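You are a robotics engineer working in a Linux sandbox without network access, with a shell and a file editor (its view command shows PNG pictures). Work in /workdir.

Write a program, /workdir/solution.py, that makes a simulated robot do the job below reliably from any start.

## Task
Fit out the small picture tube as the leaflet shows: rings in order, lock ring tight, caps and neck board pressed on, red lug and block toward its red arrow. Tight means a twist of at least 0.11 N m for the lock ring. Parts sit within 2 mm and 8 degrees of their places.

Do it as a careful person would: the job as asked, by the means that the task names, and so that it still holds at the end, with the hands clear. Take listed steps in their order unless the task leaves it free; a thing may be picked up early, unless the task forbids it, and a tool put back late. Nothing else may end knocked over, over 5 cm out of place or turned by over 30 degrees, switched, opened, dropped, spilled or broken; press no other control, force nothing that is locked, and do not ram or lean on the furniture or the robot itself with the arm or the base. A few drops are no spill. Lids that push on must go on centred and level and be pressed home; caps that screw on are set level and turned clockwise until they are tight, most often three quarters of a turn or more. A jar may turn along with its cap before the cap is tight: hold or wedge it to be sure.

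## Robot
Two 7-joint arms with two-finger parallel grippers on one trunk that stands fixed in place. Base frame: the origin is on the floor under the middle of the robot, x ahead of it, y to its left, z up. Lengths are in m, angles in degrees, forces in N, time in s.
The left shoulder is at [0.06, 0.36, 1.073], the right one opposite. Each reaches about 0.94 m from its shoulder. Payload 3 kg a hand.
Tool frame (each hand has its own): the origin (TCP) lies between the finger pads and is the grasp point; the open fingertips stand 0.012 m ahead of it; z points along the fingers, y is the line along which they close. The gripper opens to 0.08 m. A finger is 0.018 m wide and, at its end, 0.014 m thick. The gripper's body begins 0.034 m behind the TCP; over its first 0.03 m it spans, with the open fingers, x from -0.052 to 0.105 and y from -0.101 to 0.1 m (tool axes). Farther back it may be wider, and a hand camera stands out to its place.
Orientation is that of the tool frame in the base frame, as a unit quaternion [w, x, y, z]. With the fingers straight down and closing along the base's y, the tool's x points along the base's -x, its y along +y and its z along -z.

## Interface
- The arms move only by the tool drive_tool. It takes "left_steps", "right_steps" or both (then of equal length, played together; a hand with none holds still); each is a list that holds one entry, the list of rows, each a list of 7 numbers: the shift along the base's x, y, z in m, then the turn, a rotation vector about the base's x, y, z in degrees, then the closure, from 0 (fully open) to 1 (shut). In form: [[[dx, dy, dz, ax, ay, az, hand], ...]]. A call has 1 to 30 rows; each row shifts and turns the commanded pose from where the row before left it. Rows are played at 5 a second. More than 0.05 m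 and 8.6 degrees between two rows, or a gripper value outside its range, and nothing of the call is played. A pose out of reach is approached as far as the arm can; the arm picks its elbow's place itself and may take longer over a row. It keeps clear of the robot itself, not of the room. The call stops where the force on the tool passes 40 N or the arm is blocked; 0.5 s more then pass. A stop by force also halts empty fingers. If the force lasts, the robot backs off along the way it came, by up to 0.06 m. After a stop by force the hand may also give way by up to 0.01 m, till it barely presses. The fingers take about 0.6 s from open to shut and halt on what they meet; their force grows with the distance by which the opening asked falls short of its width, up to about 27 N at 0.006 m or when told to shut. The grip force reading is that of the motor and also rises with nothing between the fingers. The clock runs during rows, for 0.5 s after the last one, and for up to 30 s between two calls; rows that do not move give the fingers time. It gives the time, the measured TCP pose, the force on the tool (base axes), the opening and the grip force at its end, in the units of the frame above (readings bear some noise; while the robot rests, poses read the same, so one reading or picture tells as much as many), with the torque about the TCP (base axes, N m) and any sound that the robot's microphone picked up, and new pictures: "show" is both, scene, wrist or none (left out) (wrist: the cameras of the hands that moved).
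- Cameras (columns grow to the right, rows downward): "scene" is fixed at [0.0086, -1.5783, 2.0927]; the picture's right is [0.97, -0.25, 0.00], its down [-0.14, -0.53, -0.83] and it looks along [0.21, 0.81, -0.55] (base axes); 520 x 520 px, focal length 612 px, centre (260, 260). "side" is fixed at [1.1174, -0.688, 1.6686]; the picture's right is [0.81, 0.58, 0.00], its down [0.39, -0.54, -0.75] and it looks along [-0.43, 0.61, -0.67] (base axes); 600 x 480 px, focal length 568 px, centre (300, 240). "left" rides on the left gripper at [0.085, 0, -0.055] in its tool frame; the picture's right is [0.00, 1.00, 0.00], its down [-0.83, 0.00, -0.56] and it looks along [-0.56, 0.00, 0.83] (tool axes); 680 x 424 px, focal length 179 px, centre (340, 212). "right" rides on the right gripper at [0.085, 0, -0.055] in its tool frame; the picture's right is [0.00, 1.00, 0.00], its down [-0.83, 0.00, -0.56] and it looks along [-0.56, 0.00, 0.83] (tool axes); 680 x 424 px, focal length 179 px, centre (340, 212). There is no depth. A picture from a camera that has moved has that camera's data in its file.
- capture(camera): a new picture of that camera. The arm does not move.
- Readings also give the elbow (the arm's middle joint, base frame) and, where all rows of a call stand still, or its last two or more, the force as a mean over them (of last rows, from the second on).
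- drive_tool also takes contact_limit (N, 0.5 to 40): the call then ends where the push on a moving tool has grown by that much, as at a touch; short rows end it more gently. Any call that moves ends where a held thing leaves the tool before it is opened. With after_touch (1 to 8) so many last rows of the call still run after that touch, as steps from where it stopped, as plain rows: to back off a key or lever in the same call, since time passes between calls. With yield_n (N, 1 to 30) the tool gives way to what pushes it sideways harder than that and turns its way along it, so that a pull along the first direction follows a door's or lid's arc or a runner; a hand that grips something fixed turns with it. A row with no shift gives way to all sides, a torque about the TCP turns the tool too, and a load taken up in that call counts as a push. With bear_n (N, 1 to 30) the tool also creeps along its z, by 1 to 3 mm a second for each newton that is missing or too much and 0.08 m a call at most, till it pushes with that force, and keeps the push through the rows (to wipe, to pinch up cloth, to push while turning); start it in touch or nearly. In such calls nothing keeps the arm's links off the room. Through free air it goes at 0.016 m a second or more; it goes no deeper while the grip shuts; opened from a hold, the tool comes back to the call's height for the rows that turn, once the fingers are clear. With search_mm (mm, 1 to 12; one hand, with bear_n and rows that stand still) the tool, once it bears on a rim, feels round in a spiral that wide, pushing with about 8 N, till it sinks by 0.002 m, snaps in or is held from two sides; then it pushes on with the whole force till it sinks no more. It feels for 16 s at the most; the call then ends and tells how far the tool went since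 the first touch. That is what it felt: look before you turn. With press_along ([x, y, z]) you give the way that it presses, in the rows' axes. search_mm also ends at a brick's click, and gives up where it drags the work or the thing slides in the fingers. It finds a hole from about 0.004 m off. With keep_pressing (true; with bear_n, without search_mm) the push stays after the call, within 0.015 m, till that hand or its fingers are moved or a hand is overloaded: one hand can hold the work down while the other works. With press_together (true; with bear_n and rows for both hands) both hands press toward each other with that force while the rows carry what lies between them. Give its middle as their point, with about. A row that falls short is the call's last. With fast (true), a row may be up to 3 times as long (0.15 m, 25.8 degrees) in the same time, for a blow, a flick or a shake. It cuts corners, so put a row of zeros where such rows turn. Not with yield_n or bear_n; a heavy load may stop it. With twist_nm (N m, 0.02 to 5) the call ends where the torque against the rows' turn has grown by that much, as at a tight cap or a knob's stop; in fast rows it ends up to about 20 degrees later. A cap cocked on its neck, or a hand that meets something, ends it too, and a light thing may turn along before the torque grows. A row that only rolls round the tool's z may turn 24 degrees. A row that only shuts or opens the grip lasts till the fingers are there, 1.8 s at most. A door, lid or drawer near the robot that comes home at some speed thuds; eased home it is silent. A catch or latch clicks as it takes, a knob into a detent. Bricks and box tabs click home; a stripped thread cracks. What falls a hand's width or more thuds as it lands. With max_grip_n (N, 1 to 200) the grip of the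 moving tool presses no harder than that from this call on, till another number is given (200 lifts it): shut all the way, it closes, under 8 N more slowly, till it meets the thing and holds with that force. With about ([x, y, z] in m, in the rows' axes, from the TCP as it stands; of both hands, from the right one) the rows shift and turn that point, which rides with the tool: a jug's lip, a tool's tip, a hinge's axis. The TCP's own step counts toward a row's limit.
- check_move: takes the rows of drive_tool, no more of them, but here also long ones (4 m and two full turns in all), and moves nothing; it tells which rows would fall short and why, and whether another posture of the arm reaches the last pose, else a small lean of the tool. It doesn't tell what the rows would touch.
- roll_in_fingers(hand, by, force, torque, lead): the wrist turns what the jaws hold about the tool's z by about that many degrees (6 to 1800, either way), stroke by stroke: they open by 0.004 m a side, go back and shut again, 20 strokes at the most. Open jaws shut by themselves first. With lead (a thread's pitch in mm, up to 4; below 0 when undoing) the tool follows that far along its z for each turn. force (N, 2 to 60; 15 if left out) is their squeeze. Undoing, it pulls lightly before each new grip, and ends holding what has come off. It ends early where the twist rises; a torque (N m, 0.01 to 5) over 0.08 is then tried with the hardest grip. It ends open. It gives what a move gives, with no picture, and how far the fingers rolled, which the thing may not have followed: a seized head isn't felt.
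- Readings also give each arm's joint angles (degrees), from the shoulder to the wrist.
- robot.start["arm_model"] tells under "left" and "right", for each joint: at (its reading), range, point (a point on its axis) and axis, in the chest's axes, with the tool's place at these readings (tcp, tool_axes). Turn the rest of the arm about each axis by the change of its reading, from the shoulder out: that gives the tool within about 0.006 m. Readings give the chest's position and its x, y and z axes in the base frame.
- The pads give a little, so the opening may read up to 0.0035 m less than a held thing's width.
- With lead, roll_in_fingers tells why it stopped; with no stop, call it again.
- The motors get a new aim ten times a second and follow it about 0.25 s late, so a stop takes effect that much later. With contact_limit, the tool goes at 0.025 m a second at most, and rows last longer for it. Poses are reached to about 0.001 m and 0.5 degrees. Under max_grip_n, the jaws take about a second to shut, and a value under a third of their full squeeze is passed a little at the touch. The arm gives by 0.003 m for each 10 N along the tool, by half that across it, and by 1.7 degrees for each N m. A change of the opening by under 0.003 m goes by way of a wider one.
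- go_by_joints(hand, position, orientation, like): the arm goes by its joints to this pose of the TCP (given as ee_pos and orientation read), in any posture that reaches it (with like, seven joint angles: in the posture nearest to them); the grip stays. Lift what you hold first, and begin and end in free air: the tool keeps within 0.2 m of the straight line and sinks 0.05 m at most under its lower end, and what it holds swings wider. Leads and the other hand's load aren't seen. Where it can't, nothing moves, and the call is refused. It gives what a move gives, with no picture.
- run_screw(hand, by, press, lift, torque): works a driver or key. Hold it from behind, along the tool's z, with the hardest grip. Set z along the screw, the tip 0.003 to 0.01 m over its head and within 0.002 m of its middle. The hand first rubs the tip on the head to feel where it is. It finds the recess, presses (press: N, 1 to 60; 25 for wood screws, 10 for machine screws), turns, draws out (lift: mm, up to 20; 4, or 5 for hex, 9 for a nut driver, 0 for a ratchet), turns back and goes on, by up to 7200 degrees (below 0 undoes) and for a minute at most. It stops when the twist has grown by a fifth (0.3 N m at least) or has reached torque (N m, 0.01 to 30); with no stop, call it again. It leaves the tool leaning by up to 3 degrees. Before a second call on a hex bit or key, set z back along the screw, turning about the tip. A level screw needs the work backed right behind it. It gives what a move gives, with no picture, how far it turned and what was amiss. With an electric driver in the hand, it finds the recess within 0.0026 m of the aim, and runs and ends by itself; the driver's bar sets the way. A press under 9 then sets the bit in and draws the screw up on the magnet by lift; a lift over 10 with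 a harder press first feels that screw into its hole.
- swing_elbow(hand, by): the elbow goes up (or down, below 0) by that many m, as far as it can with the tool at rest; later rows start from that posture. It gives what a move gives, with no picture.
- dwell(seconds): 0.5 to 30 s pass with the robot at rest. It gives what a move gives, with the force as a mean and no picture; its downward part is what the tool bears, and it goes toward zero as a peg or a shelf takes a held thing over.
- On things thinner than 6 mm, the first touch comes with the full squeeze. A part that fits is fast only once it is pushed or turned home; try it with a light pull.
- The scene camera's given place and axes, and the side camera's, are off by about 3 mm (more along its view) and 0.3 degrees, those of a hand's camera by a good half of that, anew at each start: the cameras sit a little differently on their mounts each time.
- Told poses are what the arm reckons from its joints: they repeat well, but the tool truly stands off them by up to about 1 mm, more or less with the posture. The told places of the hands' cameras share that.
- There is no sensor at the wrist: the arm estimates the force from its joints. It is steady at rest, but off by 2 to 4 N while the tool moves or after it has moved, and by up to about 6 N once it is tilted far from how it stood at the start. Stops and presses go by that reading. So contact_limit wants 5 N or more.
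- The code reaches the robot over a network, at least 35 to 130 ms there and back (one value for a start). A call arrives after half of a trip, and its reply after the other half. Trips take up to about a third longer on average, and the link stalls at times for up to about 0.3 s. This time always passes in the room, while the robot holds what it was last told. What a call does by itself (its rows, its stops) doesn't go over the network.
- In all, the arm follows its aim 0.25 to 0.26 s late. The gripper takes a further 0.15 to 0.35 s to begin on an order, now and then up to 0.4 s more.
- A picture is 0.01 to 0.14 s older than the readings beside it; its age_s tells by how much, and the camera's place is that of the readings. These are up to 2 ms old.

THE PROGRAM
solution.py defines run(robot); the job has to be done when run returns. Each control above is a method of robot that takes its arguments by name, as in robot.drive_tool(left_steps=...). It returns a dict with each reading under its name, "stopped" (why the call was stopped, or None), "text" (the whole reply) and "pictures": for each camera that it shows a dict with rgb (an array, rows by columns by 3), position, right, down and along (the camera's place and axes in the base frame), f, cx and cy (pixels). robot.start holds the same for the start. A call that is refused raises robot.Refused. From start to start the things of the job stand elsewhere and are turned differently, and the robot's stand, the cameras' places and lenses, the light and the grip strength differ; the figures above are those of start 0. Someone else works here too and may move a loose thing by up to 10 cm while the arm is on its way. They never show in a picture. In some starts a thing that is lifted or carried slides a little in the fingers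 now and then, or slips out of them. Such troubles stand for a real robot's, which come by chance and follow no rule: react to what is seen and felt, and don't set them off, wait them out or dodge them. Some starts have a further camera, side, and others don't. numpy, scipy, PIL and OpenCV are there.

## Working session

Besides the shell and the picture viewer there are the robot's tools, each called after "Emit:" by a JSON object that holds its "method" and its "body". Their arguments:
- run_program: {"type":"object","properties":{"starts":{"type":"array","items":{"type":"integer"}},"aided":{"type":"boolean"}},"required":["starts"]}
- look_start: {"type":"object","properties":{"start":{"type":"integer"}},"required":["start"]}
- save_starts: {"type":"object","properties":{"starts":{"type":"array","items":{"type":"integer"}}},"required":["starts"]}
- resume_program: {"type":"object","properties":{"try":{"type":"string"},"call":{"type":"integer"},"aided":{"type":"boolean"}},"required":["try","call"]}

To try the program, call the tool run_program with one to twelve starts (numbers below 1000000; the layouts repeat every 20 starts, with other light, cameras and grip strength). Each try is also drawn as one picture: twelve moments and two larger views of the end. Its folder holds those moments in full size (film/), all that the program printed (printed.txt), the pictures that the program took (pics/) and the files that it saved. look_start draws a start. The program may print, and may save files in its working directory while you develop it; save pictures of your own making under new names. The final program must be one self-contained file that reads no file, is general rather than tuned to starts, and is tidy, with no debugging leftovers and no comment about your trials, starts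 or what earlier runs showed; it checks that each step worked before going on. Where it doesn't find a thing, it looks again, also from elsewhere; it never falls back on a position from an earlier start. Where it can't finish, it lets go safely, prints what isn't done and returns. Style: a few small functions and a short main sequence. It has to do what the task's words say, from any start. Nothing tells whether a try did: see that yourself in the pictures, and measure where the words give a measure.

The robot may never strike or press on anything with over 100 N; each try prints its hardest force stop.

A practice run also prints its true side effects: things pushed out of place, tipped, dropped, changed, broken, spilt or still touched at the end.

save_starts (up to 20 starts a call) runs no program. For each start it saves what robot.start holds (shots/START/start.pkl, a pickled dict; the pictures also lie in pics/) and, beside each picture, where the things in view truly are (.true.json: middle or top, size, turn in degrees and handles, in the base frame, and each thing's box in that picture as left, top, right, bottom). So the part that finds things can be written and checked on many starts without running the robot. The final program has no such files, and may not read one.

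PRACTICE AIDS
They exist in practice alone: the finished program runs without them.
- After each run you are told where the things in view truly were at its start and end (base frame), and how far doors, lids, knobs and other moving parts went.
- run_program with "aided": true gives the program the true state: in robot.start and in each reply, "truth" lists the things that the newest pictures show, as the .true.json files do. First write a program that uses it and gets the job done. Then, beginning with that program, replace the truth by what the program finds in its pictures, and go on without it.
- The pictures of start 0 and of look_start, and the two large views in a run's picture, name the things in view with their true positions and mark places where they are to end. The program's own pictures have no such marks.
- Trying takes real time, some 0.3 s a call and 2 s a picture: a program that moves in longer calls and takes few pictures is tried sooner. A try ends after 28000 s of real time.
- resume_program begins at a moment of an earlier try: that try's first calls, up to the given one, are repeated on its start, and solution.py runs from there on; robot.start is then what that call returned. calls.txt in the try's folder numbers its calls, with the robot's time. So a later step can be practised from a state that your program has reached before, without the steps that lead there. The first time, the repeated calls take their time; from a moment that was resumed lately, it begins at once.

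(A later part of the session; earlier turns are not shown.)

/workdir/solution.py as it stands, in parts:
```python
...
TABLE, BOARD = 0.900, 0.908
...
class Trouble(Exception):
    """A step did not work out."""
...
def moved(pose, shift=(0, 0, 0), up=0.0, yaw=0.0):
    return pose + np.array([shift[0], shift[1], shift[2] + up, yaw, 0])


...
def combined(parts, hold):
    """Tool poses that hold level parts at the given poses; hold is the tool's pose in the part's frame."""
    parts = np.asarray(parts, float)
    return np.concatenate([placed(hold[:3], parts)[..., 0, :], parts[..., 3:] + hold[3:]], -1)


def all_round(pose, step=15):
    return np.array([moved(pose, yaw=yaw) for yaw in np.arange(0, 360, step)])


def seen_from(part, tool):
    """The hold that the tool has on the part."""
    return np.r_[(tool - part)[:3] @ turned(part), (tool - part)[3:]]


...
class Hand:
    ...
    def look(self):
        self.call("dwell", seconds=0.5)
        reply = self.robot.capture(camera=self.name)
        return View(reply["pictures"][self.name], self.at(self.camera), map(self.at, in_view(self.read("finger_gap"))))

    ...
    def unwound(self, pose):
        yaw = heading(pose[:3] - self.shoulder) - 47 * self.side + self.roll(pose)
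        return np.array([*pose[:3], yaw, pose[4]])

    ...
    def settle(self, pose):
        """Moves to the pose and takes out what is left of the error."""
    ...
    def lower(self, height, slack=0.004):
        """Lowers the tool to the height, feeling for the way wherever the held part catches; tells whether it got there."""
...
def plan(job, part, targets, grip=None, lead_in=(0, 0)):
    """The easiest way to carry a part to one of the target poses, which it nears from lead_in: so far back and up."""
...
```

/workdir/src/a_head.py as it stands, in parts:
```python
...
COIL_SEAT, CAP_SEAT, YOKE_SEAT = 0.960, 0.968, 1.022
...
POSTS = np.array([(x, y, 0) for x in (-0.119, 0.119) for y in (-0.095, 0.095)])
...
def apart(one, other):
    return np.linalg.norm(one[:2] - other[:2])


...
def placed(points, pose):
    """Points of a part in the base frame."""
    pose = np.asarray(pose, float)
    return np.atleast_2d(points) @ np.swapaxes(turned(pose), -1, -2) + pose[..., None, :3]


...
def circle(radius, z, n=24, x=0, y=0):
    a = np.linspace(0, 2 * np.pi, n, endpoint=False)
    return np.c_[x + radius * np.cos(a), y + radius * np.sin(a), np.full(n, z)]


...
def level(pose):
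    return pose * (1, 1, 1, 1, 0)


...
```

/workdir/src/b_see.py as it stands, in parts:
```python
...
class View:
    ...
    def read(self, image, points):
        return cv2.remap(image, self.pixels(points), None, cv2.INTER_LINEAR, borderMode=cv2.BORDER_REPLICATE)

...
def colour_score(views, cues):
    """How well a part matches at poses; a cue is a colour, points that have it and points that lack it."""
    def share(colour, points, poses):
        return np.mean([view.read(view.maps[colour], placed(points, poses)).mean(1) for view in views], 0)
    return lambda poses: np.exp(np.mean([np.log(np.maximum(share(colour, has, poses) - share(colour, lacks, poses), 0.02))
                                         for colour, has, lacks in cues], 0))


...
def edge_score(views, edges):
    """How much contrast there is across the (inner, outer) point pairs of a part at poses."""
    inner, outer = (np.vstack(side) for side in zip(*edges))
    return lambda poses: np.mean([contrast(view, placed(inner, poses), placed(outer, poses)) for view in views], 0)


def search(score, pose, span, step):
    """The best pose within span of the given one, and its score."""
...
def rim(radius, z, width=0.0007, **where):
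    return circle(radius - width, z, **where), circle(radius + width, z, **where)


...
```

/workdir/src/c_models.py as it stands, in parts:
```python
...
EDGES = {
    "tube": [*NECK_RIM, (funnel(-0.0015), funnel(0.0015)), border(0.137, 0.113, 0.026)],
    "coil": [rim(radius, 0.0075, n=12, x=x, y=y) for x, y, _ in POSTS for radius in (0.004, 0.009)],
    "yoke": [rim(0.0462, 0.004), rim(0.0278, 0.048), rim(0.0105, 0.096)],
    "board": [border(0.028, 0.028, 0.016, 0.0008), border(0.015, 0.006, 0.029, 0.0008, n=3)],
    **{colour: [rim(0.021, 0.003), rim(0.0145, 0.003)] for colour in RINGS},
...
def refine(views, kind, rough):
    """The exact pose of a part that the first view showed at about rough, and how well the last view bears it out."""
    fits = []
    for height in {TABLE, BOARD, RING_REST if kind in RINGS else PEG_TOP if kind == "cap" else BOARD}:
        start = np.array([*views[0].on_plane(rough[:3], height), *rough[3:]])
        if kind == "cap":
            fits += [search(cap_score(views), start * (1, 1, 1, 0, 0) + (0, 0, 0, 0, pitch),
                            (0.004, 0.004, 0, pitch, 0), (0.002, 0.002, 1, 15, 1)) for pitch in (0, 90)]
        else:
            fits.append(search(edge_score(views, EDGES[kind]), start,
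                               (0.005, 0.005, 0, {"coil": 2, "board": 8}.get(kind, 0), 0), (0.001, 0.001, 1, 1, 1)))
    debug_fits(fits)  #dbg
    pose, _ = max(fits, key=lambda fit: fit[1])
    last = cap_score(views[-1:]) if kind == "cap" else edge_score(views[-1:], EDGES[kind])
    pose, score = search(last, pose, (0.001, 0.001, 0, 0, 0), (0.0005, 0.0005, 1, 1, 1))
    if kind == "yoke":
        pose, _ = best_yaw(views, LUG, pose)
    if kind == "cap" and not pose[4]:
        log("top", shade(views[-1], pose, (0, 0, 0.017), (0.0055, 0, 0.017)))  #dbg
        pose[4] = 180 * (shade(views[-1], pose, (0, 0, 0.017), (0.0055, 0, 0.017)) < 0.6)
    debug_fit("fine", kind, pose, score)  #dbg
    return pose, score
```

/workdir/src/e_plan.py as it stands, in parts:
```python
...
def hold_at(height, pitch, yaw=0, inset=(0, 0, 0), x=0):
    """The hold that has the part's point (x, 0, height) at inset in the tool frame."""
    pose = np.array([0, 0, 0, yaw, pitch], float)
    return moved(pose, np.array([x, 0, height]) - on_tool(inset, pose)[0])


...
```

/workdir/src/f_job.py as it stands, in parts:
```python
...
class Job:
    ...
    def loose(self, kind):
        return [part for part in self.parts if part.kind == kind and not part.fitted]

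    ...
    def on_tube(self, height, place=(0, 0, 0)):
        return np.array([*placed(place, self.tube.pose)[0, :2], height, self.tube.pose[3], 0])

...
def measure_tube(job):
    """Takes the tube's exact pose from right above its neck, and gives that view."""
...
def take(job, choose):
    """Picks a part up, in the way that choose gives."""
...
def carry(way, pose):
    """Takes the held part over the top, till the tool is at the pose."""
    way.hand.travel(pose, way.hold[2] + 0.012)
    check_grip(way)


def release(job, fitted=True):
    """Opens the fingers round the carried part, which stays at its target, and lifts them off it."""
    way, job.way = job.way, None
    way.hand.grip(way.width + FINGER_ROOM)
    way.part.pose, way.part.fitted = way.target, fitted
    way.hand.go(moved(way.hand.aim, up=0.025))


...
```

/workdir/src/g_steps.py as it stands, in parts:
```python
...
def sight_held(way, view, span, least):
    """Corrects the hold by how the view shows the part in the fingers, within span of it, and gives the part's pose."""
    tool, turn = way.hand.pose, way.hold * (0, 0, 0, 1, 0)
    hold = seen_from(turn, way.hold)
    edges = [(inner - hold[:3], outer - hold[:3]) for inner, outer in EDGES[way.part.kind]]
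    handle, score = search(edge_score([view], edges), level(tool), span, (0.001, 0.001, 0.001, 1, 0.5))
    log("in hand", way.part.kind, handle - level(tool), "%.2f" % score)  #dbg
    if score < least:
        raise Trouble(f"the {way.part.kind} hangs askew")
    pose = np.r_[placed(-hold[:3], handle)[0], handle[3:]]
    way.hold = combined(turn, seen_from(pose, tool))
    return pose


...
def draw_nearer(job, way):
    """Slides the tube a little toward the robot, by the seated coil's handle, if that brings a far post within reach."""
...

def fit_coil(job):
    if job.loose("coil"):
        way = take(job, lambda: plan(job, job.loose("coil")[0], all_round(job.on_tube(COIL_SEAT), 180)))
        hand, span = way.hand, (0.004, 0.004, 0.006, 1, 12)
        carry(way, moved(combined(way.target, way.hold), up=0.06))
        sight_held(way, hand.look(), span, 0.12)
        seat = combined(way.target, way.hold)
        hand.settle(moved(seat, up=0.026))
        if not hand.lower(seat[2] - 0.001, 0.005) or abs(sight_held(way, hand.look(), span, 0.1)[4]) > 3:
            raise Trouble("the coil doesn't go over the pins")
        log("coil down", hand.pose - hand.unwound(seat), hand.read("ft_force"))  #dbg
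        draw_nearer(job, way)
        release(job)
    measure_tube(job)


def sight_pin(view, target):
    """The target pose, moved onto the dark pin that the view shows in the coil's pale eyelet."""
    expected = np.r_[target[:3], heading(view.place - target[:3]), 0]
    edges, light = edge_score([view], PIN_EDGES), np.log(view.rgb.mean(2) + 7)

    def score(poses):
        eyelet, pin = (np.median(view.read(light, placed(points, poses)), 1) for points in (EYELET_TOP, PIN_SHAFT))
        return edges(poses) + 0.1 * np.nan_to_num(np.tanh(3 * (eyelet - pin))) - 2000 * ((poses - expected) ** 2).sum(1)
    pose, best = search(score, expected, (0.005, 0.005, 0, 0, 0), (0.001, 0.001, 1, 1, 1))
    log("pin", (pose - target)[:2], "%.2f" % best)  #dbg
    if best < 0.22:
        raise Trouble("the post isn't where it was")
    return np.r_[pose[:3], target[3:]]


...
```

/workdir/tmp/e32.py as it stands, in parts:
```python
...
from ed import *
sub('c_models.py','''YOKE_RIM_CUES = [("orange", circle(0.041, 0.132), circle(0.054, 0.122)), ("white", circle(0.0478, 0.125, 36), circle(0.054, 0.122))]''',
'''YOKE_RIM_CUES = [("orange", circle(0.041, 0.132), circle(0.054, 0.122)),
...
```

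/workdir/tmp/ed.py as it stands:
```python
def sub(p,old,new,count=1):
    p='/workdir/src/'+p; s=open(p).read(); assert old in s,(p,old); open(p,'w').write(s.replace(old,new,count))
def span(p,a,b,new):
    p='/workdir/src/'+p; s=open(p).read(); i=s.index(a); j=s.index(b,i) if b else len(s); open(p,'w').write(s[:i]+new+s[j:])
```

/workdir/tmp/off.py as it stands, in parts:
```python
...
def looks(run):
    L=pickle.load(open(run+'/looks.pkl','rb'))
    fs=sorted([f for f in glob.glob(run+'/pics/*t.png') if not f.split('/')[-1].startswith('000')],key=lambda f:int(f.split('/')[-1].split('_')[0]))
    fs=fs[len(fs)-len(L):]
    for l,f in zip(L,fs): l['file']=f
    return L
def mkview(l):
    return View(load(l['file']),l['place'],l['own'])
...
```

```bash
cd /workdir && cat > tmp/s1.py <<'EOF'
exec(open('/workdir/tmp/off.py').read())
def log(*a): print(*a)
L={l['call']:l for l in looks('/workdir/runs/022_start27')}
N=SimpleNamespace
tube=[t for t in L[13]['truth'] if 'tube' in t['name']][0]; print(tube)
for c in (50,57):
    l=L[c]; way=N(hand=N(pose=l['pose']),hold=hold_at(0.022,10,x=-0.119),part=N(kind='coil'))
    h0=way.hold.copy(); p=sight_held(way,mkview(l),(0.004, 0.004, 0.006, 1, 12),0.1); print(c,p,way.hold-h0,[ (t['centre'],t['yaw'],t['tilt']) for t in l['truth'] if 'coil' in t['name']])
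l=L[357]; yk=[t for t in l['truth'] if 'yoke' in t['name']][0]
way=N(hand=N(pose=l['pose']),hold=hold_at(0.080,-45,round((l['pose'][3]-yk['yaw'])/15)*15),part=N(kind='yoke')); h0=way.hold.copy()
p=sight_held(way,mkview(l),(0,0,0.028,0,0),0.1); print(p,way.hold-h0,yk['centre'],yk['yaw'])
for c in (127,231,259,324):
    l=L[c]; tube=[t for t in l['truth'] if 'tube' in t['name']][0]
    ps=placed(POSTS,np.r_[tube['centre'][:2],CAP_SEAT,tube['yaw'],0]); p=min(ps,key=lambda p:apart(p,l['pose']))
    print(sight_pin(mkview(l),np.r_[p,0,0])[:2]-p[:2])
EOF
python3 tmp/s1.py
```

```text
{'name': 'small picture tube', 'centre': [0.687, 0.253, 1.031], 'size': [0.274, 0.226, 0.262], 'yaw': 174.0, 'tilt': 0, 'foot_top_z': [0.9, 1.162]}
50 [ 0.6838  0.2526  0.9932 -5.7614 -7.7812] [-0.0009  0.0002  0.0006 -0.2188  8.12  ] [([0.685, 0.252, 1.007], 174.0, 7)]
57 [ 0.6868  0.253   0.9764 -6.3729  7.5312] [ 0.0014 -0.0001 -0.0001 -0.375   0.9186] [([0.687, 0.253, 0.972], 174.0, 0)]
[   0.6221    0.2421    1.1795 -170.7491    0.    ] [ 0.      0.     -0.0058  0.      0.0438] [0.623, 0.247, 1.221] 174.0
[0.0011 0.0007]
[ 0.0006 -0.0005]
[0.0005 0.0008]
[ 0.0012 -0.0013]
```

```bash
cd /workdir && grep -n -A3 -B3 "coil in hand" tmp/src_v4/g_steps.py | head -60; for r in runs/022_start*; do echo $r; grep -E "coil in hand|coil down" -B1 $r/log.txt | grep -v "^--" | cut -c1-150; done
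```

```text
38-    edges = [(inner - way.hold[:3], outer - way.hold[:3]) for inner, outer in EDGES["coil"]]
39-    score, tool = edge_score([way.hand.look()], edges), way.hand.pose
40-    handle, best = search(score, level(tool), (0.004, 0.004, 0.004, 1, 10), (0.001, 0.001, 0.001, 1, 0.5))
41:    log("coil in hand", handle - tool, "%.2f" % best)  #dbg
42-    if best < 0.15:
43-        raise Trouble("the coil hangs askew")
44-    way.hold = seen_from(np.r_[placed(-way.hold[:3], handle)[0], handle[3:]], tool)
runs/022_start20
[56 78] inhand [-0.3861  0.0044  4.1   ] tilt 4 yaw 1 0.0236
[56 78] coil in hand [ -0.0001  -0.0003  -0.       0.2812 -13.7617] 0.17
[61 86]   >> l the left tool went since the first touch: [-0.0011, -0.0002, -0.017]|stopped in row 10 (left hand): it sank and bears again, or is held
[61 86] coil down [-0.0007  0.0004  0.0004  0.1084 -0.1632] [-1.3 -0.7  0.8]
[63 87] inhand [ 0.5762  0.0463 11.7438] tilt 0 yaw -1 0.0236
[63 87] coil in hand [ -0.0011   0.0004   0.0001  -0.25   -10.036 ] 0.17
runs/022_start21
[49 77] inhand [ 0.4175 -0.2132 13.4   ] tilt 0 yaw 0 0.0235
[49 77] coil in hand [  0.001    0.0003   0.0001  -0.375  -11.1607] 0.23
[52 85]   >> l the left tool went since the first touch: [-0.0005, 0.0009, -0.0162]|stopped in row 10 (left hand): it sank and bears again, or is held
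[52 85] coil down [-0.0003  0.0007 -0.0002 -0.8147  0.6928] [ 2.9 -0.7 -1.5]
[54 86] inhand [ 0.4033  0.1452 15.2194] tilt 1 yaw 0 0.0237
[54 86] coil in hand [ -0.0002  -0.0001   0.0003  -0.2812 -11.7386] 0.20
runs/022_start27
[50 78] inhand [-2.041  -0.2159 -2.9   ] tilt 7 yaw -0 0.0236
[50 78] coil in hand [  0.0008  -0.0003  -0.0007   0.2188 -18.12  ] 0.22
[55 91]   >> l the left tool went since the first touch: [0.0005, 0.0009, -0.0003]|stopped in row 10 (left hand): it sank and bears again, or is held 
[55 91] coil down [ 0.0004  0.0007  0.0001 -0.1671  0.4451] [-0.6 -1.2  0.2]
[57 92] inhand [-0.2391  0.6101 11.9382] tilt 0 yaw 1 0.0236
[57 92] coil in hand [ -0.0007   0.0002   0.0003   0.375  -17.3093] 0.17
runs/022_start33
[53 74] inhand [ 0.4412  0.4559 13.4   ] tilt 0 yaw -0 0.0237
[53 74] coil in hand [ 0.0001 -0.0005 -0.0002 -0.125  -9.2649] 0.26
[57 79]   >> l stopped in row 6 (left hand): touch [  0.5651   0.2835   0.9818 -86.8278   9.3317] [-1.2  0.   1.4]
[57 79] coil down [ 0.      0.0004 -0.0005 -0.1403  0.0667] [-1.2  0.   1.4]
[59 80] inhand [-0.8336  0.1569 12.4575] tilt 0 yaw -0 0.0237
[59 80] coil in hand [-0.0004  0.     -0.0001 -0.1875 -9.2739] 0.22
runs/022_start36
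[46 71] inhand [-0.076 -0.363 12.3  ] tilt 0 yaw -0 0.0237
[46 71] coil in hand [-0.0008 -0.0003  0.0002  0.3125 -9.3569] 0.31
[49 81]   >> l the left tool went since the first touch: [-0.0015, -0.0012, 0.0003]|stopped in row 10 (left hand): it sank and bears again, or is held
[49 81] coil down [-0.0018 -0.0014  0.0002 -0.1505 -0.1436] [ 1.   0.  -1.1]
[51 82] inhand [-0.0692  0.5177 12.052 ] tilt 0 yaw -0 0.0237
[51 82] coil in hand [  0.0008   0.      -0.0001   0.0938 -10.08  ] 0.24
runs/022_start37
[49 73] inhand [ 0.0002 -0.3427 11.9   ] tilt 0 yaw -0 0.0238
[49 73] coil in hand [  0.0005  -0.0003   0.0004   0.125  -11.1147] 0.22
[52 84]   >> l the left tool went since the first touch: [0.0018, 0.0, -0.0004]|stopped in row 10 (left hand): it sank and bears again, or is held fro
[52 84] coil down [ 0.0024 -0.001  -0.0001  0.0133  0.25  ] [-1.4 -1.5  0.6]
[54 85] inhand [-0.7185 -0.0178 12.1126] tilt 0 yaw -0 0.0238
[54 85] coil in hand [-0.0013  0.0002  0.0005 -0.0312 -8.6147] 0.20
```

```bash
cd /workdir && cat > tmp/s2.py <<'EOF'
exec(open('/workdir/tmp/off.py').read())
N=SimpleNamespace
ims=[]
for s,cs in ((20,(56,63)),(21,(49,54)),(27,(50,57)),(33,(53,59)),(36,(46,51)),(37,(49,54))):
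    L={l['call']:l for l in looks('/workdir/runs/022_start%d'%s)}
    for c in cs:
        l=L[c]; v=mkview(l); hold=hold_at(0.022,10,x=-0.119)
        edges=[(i-hold[:3],o-hold[:3]) for i,o in EDGES['coil']]; sc=edge_score([v],edges)
        out=[]
        for p in range(-12,13,2):
            h,b=search(sc,level(l['pose'])+(0,0,0,0,p),(0.004,0.004,0.006,1,1),(0.001,0.001,0.001,1,0.5)); out.append('%d:%.2f'%(p,b))
        print(s,c,[t['tilt'] for t in l['truth'] if 'coil' in t['name']],' '.join(out),flush=True)
    ims.append(Image.open(l['file']).convert('RGB').crop((140,0,540,300)))
W=Image.new('RGB',(1200,600))
for k,im in enumerate(ims): W.paste(im,(400*(k%3),300*(k//3)))
W.save('/workdir/tmp/v.png')
EOF
python3 tmp/s2.py
```

```text
20 56 [4] -12:0.16 -10:0.16 -8:0.16 -6:0.17 -4:0.17 -2:0.17 0:0.17 2:0.16 4:0.15 6:0.15 8:0.14 10:0.14 12:0.13
20 63 [0] -12:0.14 -10:0.14 -8:0.16 -6:0.16 -4:0.16 -2:0.17 0:0.17 2:0.17 4:0.17 6:0.17 8:0.16 10:0.16 12:0.16
21 49 [0] -12:0.21 -10:0.21 -8:0.22 -6:0.22 -4:0.22 -2:0.23 0:0.23 2:0.23 4:0.23 6:0.21 8:0.20 10:0.19 12:0.17
21 54 [1] -12:0.17 -10:0.17 -8:0.17 -6:0.19 -4:0.19 -2:0.19 0:0.20 2:0.20 4:0.18 6:0.18 8:0.20 10:0.20 12:0.19
27 50 [7] -12:0.21 -10:0.22 -8:0.22 -6:0.22 -4:0.22 -2:0.21 0:0.20 2:0.18 4:0.16 6:0.16 8:0.15 10:0.15 12:0.15
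27 57 [0] -12:0.14 -10:0.14 -8:0.14 -6:0.14 -4:0.15 -2:0.15 0:0.16 2:0.17 4:0.17 6:0.17 8:0.16 10:0.16 12:0.15
33 53 [0] -12:0.21 -10:0.22 -8:0.24 -6:0.25 -4:0.26 -2:0.26 0:0.26 2:0.26 4:0.25 6:0.24 8:0.23 10:0.21 12:0.19
33 59 [0] -12:0.18 -10:0.18 -8:0.19 -6:0.21 -4:0.21 -2:0.22 0:0.22 2:0.22 4:0.22 6:0.22 8:0.21 10:0.20 12:0.20
36 46 [0] -12:0.25 -10:0.26 -8:0.27 -6:0.27 -4:0.30 -2:0.31 0:0.31 2:0.31 4:0.31 6:0.29 8:0.28 10:0.26 12:0.24
36 51 [0] -12:0.21 -10:0.21 -8:0.22 -6:0.23 -4:0.23 -2:0.23 0:0.24 2:0.24 4:0.24 6:0.24 8:0.22 10:0.22 12:0.20
37 49 [0] -12:0.18 -10:0.18 -8:0.19 -6:0.20 -4:0.22 -2:0.22 0:0.22 2:0.22 4:0.21 6:0.20 8:0.19 10:0.17 12:0.16
37 54 [0] -12:0.17 -10:0.17 -8:0.19 -6:0.20 -4:0.20 -2:0.20 0:0.20 2:0.20 4:0.20 6:0.20 8:0.20 10:0.19 12:0.18
```

View /workdir/tmp/v.png

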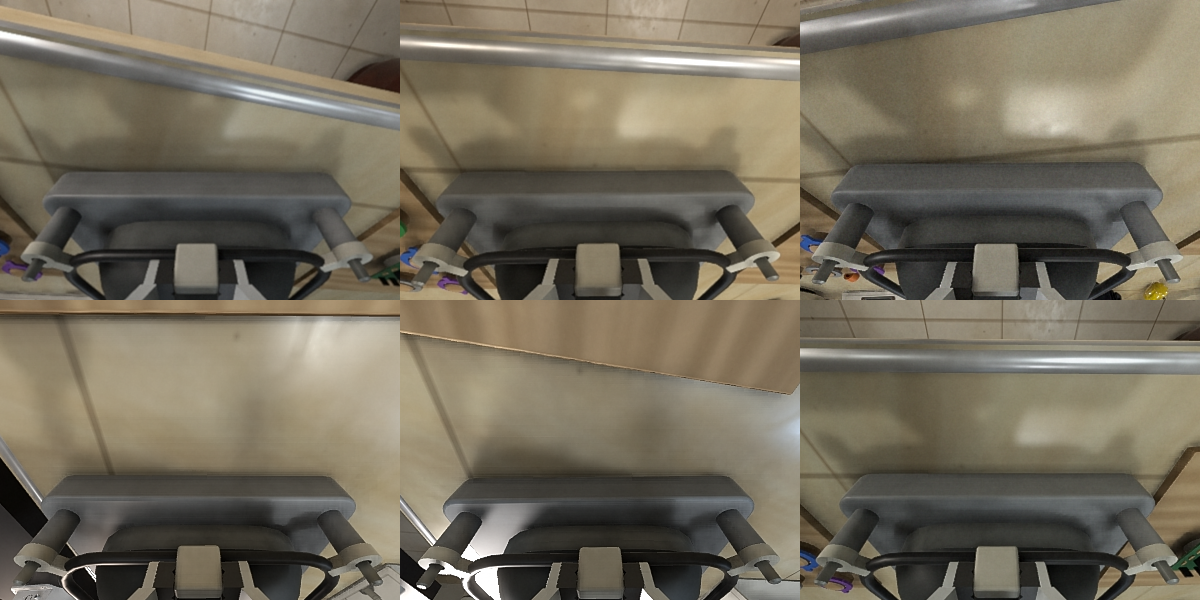

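```bash
cd /workdir && cat > tmp/s3.py <<'EOF'
exec(open('/workdir/tmp/off.py').read())
ims=[]
for run in sorted(glob.glob('/workdir/runs/02[02]_start*')+glob.glob('/workdir/runs/01[6-9]_start*')):
    try: L=looks(run)
    except Exception as e: continue
    ls=[l for l in L if l['tag']=='the coil' and abs(l['place'][2]-1.32)<0.01 and 'own' in l]
    if not ls: continue
    l=ls[-1]; tu=[t for t in l['truth'] if 'tube' in t['name']]
    if not tu: continue
    tu=tu[0]; v=mkview(l)
    tube,s=search(edge_score([v], EDGES["tube"]), np.r_[tu['centre'][:2],0.9,tu['yaw'],0], (0.004, 0.004, 0, 2, 0), (0.001, 0.001, 1, 1, 1))
    seat=np.r_[tube[:2],COIL_SEAT,tube[3:]]
    out=[]
    for post in POSTS:
        e=edge_score([v],[rim(r,0.0075,n=16) for r in (0.004,0.009)])
        c=colour_score([v],[("white",circle(0.0065,0.007,8),circle(0.014,0.004,8))])
        p0=np.r_[placed(post,seat)[0],0,0]
        p,b=search(e,p0,(0.01,0.01,0,0,0),(0.001,0.001,1,1,1))
        out.append('%s %.2f'%(((p-p0)[:2]*1000).round(1),b))
    p,b=search(edge_score([v],EDGES['coil']),seat,(0.006,0.006,0,3,0),(0.001,0.001,1,0.5,1))
    print(run[-11:],out,((p-seat)*(1000,1000,0,1,0)).round(1),'%.2f'%b,'%.2f'%edge_score([v],EDGES['coil'])(seat[None])[0])
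    ims.append(Image.open(l['file']).convert('RGB').crop((240,120,440,320)).resize((400,400),Image.LANCZOS))
W=Image.new('RGB',(1200,800))
for k,im in enumerate(ims[-6:]): W.paste(im,(400*(k%3),400*(k//3)))
W.save('/workdir/tmp/v.png')
EOF
python3 tmp/s3.py
```

```text
/019_start1 ['[1.  0.2] 0.26', '[1.3 0. ] 0.22', '[-7.8 10.6] 0.22', '[-10.3 -10.6] 0.23'] [ 1.1 -0.   0.  -0.1  0. ] 0.23 0.20
/019_start2 ['[  9.5 -11.6] 0.22', '[-6.4 -9.4] 0.17', '[0.7 0.1] 0.21', '[0.6 0.8] 0.23'] [-0.1  0.4  0.   0.2  0. ] 0.20 0.18
/020_start0 ['[ 9.3 11.5] 0.22', '[  9.9 -10.6] 0.23', '[-1.7 -0.1] 0.22', '[0.3 0.1] 0.24'] [-0.7  0.4  0.  -0.2  0. ] 0.20 0.19
/020_start1 ['[-1.1  0.6] 0.24', '[ 8.9 -5.9] 0.22', '[-1.5  0. ] 0.21', '[0.1 0.2] 0.26'] [-0.6  0.4  0.  -0.2  0. ] 0.22 0.20
020_start10 ['[-0.5 -0.7] 0.18', '[-11.9 -10.8] 0.20', '[8.4 7.9] 0.18', '[1.  0.9] 0.19'] [0.3 0.2 0.  0.4 0. ] 0.17 0.16
020_start16 ['[ 11.6 -10. ] 0.21', '[1.9 0.1] 0.21', '[-0.3 -0.1] 0.30', '[-10.1   9.9] 0.24'] [ 0.8 -0.2  0.  -0.4  0. ] 0.21 0.19
/020_start3 ['[  9.3 -11. ] 0.19', '[1.  0.4] 0.16', '[9.1 9.3] 0.16', '[-0.8 -0.1] 0.20'] [ 0.1  0.9  0.  -0.4  0. ] 0.17 0.14
/020_start7 ['[-9.8 -7.8] 0.18', '[ 0.6 -0.8] 0.20', '[ 9.2 -8.8] 0.18', '[11.2 10. ] 0.21'] [ 0.3 -0.9  0.   0.   0. ] 0.18 0.17
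022_start20 ['[ 8.9 11.5] 0.16', '[  9.8 -10.7] 0.17', '[-2.2 -0.8] 0.15', '[-0.4 -0.6] 0.14'] [-1.5 -0.2  0.  -0.3  0. ] 0.14 0.12
022_start21 ['[10.6  9.6] 0.20', '[11.6 -9.1] 0.21', '[-1.3 -0.1] 0.19', '[-0.9  0.1] 0.19'] [-1.  -0.1  0.  -0.1  0. ] 0.18 0.16
022_start27 ['[ 0.7 -2. ] 0.22', '[-9.4 11. ] 0.20', '[1.9 1.2] 0.22', '[-0.6  1.6] 0.22'] [ 0.4 -0.1  0.  -0.6  0. ] 0.20 0.15
022_start33 ['[ 10.2 -11.6] 0.23', '[-0.  -0.1] 0.25', '[-0.   0.6] 0.25', '[-0.1  0.5] 0.27'] [ 0.1  0.2  0.  -0.1  0. ] 0.23 0.23
022_start36 ['[2.1 1.6] 0.24', '[ 2.4 -1. ] 0.26', '[-1.4  1.3] 0.28', '[-1.1 -1. ] 0.23'] [ 0.5  0.1  0.  -0.8  0. ] 0.25 0.15
022_start37 ['[-10.9  -9.3] 0.21', '[1.4 0. ] 0.21', '[1.1 0.6] 0.20', '[1.2 0.6] 0.21'] [ 1.1  0.4  0.  -0.1  0. ] 0.20 0.17
```

View /workdir/tmp/v.png

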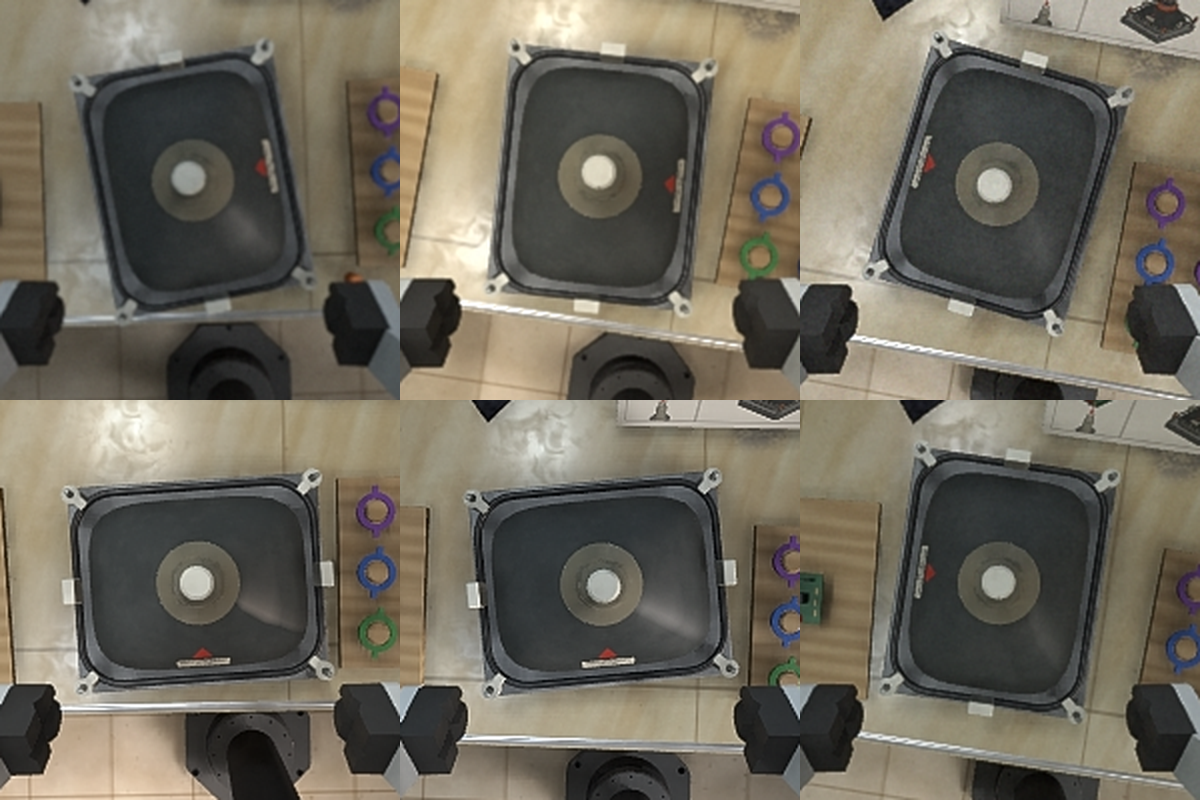

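```bash
cd /workdir && cat > tmp/s3.py <<'EOF'
exec(open('/workdir/tmp/off.py').read())
ims=[]
for run in sorted(glob.glob('/workdir/runs/02[02]_start*')+glob.glob('/workdir/runs/01[6-9]_start*')):
    try: L=looks(run)
    except Exception as e: continue
    ls=[l for l in L if l['tag']=='the coil' and abs(l['place'][2]-1.32)<0.01 and 'own' in l]
    if not ls: continue
    l=ls[-1]; tu=[t for t in l['truth'] if 'tube' in t['name']]
    if not tu: continue
    tu=tu[0]; v=mkview(l)
    tube,s=search(edge_score([v], EDGES["tube"]), np.r_[tu['centre'][:2],0.9,tu['yaw'],0], (0.004, 0.004, 0, 2, 0), (0.001, 0.001, 1, 1, 1))
    seat=np.r_[tube[:2],COIL_SEAT,tube[3:]]
    p,b=search(edge_score([v],EDGES['coil']),seat,(0.004,0.004,0.004,2,0),(0.001,0.001,0.002,0.5,1))
    q,c=search(edge_score([v],EDGES['coil']),seat,(0.004,0.004,0,2,6),(0.001,0.001,0.002,0.5,1))
    print(run[-11:],((p-seat)*(1000,1000,1000,1,1)).round(1),'%.2f'%b,((q-seat)*(1000,1000,1000,1,1)).round(1),'%.2f'%c)
EOF
python3 tmp/s3.py
```

```text
/019_start1 [ 1.1 -0.1  0.1 -0.1  0. ] 0.23 [ 1.1 -0.1  0.  -0.1 -0. ] 0.23
/019_start2 [0.  0.7 0.6 0.2 0. ] 0.20 [-0.1  0.4  0.   0.2 -0.1] 0.20
/020_start0 [-0.5  0.5 -0.9 -0.3  0. ] 0.21 [-0.6  0.3  0.  -0.2  0.6] 0.21
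/020_start1 [-0.5  0.4 -0.1 -0.2  0. ] 0.22 [-0.7  0.3  0.  -0.2  0.4] 0.22
020_start10 [ 0.3  0.3 -1.   0.4  0. ] 0.18 [0.3 0.1 0.  0.4 0.1] 0.18
020_start16 [ 0.7 -0.   1.5 -0.4  0. ] 0.22 [ 0.7  0.   0.  -0.3  0.5] 0.22
/020_start3 [ 0.   0.8 -0.2 -0.4  0. ] 0.17 [ 0.1  1.   0.  -0.5 -0.1] 0.17
/020_start7 [ 0.2 -0.9  0.2  0.1  0. ] 0.18 [ 0.3 -0.8  0.   0.1  0.1] 0.18
022_start20 [-1.5 -0.2  0.2 -0.3  0. ] 0.14 [-1.2 -0.1  0.  -0.3 -0.4] 0.14
022_start21 [-1.  -0.1 -0.1 -0.1  0. ] 0.18 [-1.   0.   0.  -0.1 -0.1] 0.18
022_start27 [ 0.3 -0.1 -0.4 -0.7  0. ] 0.20 [ 0.3 -0.1  0.  -0.6  0.1] 0.20
022_start33 [ 0.1  0.1 -1.1 -0.1  0. ] 0.24 [ 0.1  0.4  0.  -0.1  0.4] 0.23
022_start36 [ 0.5  0.1  0.  -0.8  0. ] 0.25 [ 0.5  0.1  0.  -0.8  0.1] 0.25
022_start37 [ 1.1  0.4  0.  -0.1  0. ] 0.20 [ 1.1  0.5  0.  -0.1 -0.1] 0.20
```

```bash
cd /workdir && cat > tmp/e34.py <<'EOF'
import sys; sys.path.insert(0,'/workdir/tmp')
from ed import *
span('g_steps.py','def fit_coil(job):','def sight_pin','''def check_coil(job, coil):
    view = measure_tube(job)
    pose, score = search(edge_score([view], EDGES["coil"]), coil.pose, (0.006, 0.006, 0, 3, 6), (0.001, 0.001, 1, 1, 1))
    log("coil seated", pose - coil.pose, "%.2f" % score)  #dbg
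    if score < 0.1 or np.any(abs(pose - coil.pose) > (0.004, 0.004, 0, 2, 2.5)):
        coil.fitted = False
        raise Trouble("the coil doesn't sit on all four posts")


def fit_coil(job):
    if job.loose("coil"):
        way = take(job, lambda: plan(job, job.loose("coil")[0], all_round(job.on_tube(COIL_SEAT), 180)))
        hand = way.hand
        carry(way, moved(combined(way.target, way.hold), up=0.06))
        sight_held(way, hand.look(), (0.004, 0.004, 0.006, 1, 12), 0.12)
        seat = combined(way.target, way.hold)
        hand.settle(moved(seat, up=0.026))
        if not hand.lower(seat[2] - 0.001, 0.005):
            raise Trouble("the coil doesn't go over the pins")
        log("coil down", hand.pose - hand.unwound(seat), hand.read("ft_force"))  #dbg
        draw_nearer(job, way)
        release(job)
    check_coil(job, job.last_way.part)


''')
sub('g_steps.py','''within span of it, and gives the part's pose."""''','''within span of it."""''')
sub('g_steps.py','''    pose = np.r_[placed(-hold[:3], handle)[0], handle[3:]]
    way.hold = combined(turn, seen_from(pose, tool))
    return pose
''','''    way.hold = combined(turn, seen_from(np.r_[placed(-hold[:3], handle)[0], handle[3:]], tool))
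''')
sub('c_models.py','PEG_TOP if kind == "cap" else BOARD}','PEG_TOP if kind == "cap" else rough[2]}')
EOF
python3 tmp/e34.py; ./mk.sh; python3 tmp/lint.py; ./mk.sh dev; python3 -c "
import ast;ast.parse(open('/workdir/solution.py').read())"; grep -n "def move_tube" -A6 src/f_job.py
```

```text
1396 solution.py
undefined []
unused ['_', '__init__', 'run']
long []
1471 solution.py
39:    def move_tube(self, pose):
40-        for part in self.parts:
41-            if part.fitted:
42-                part.pose = combined(pose, seen_from(self.tube.pose, part.pose))
43-        self.tube.pose = pose
44-
45-
```

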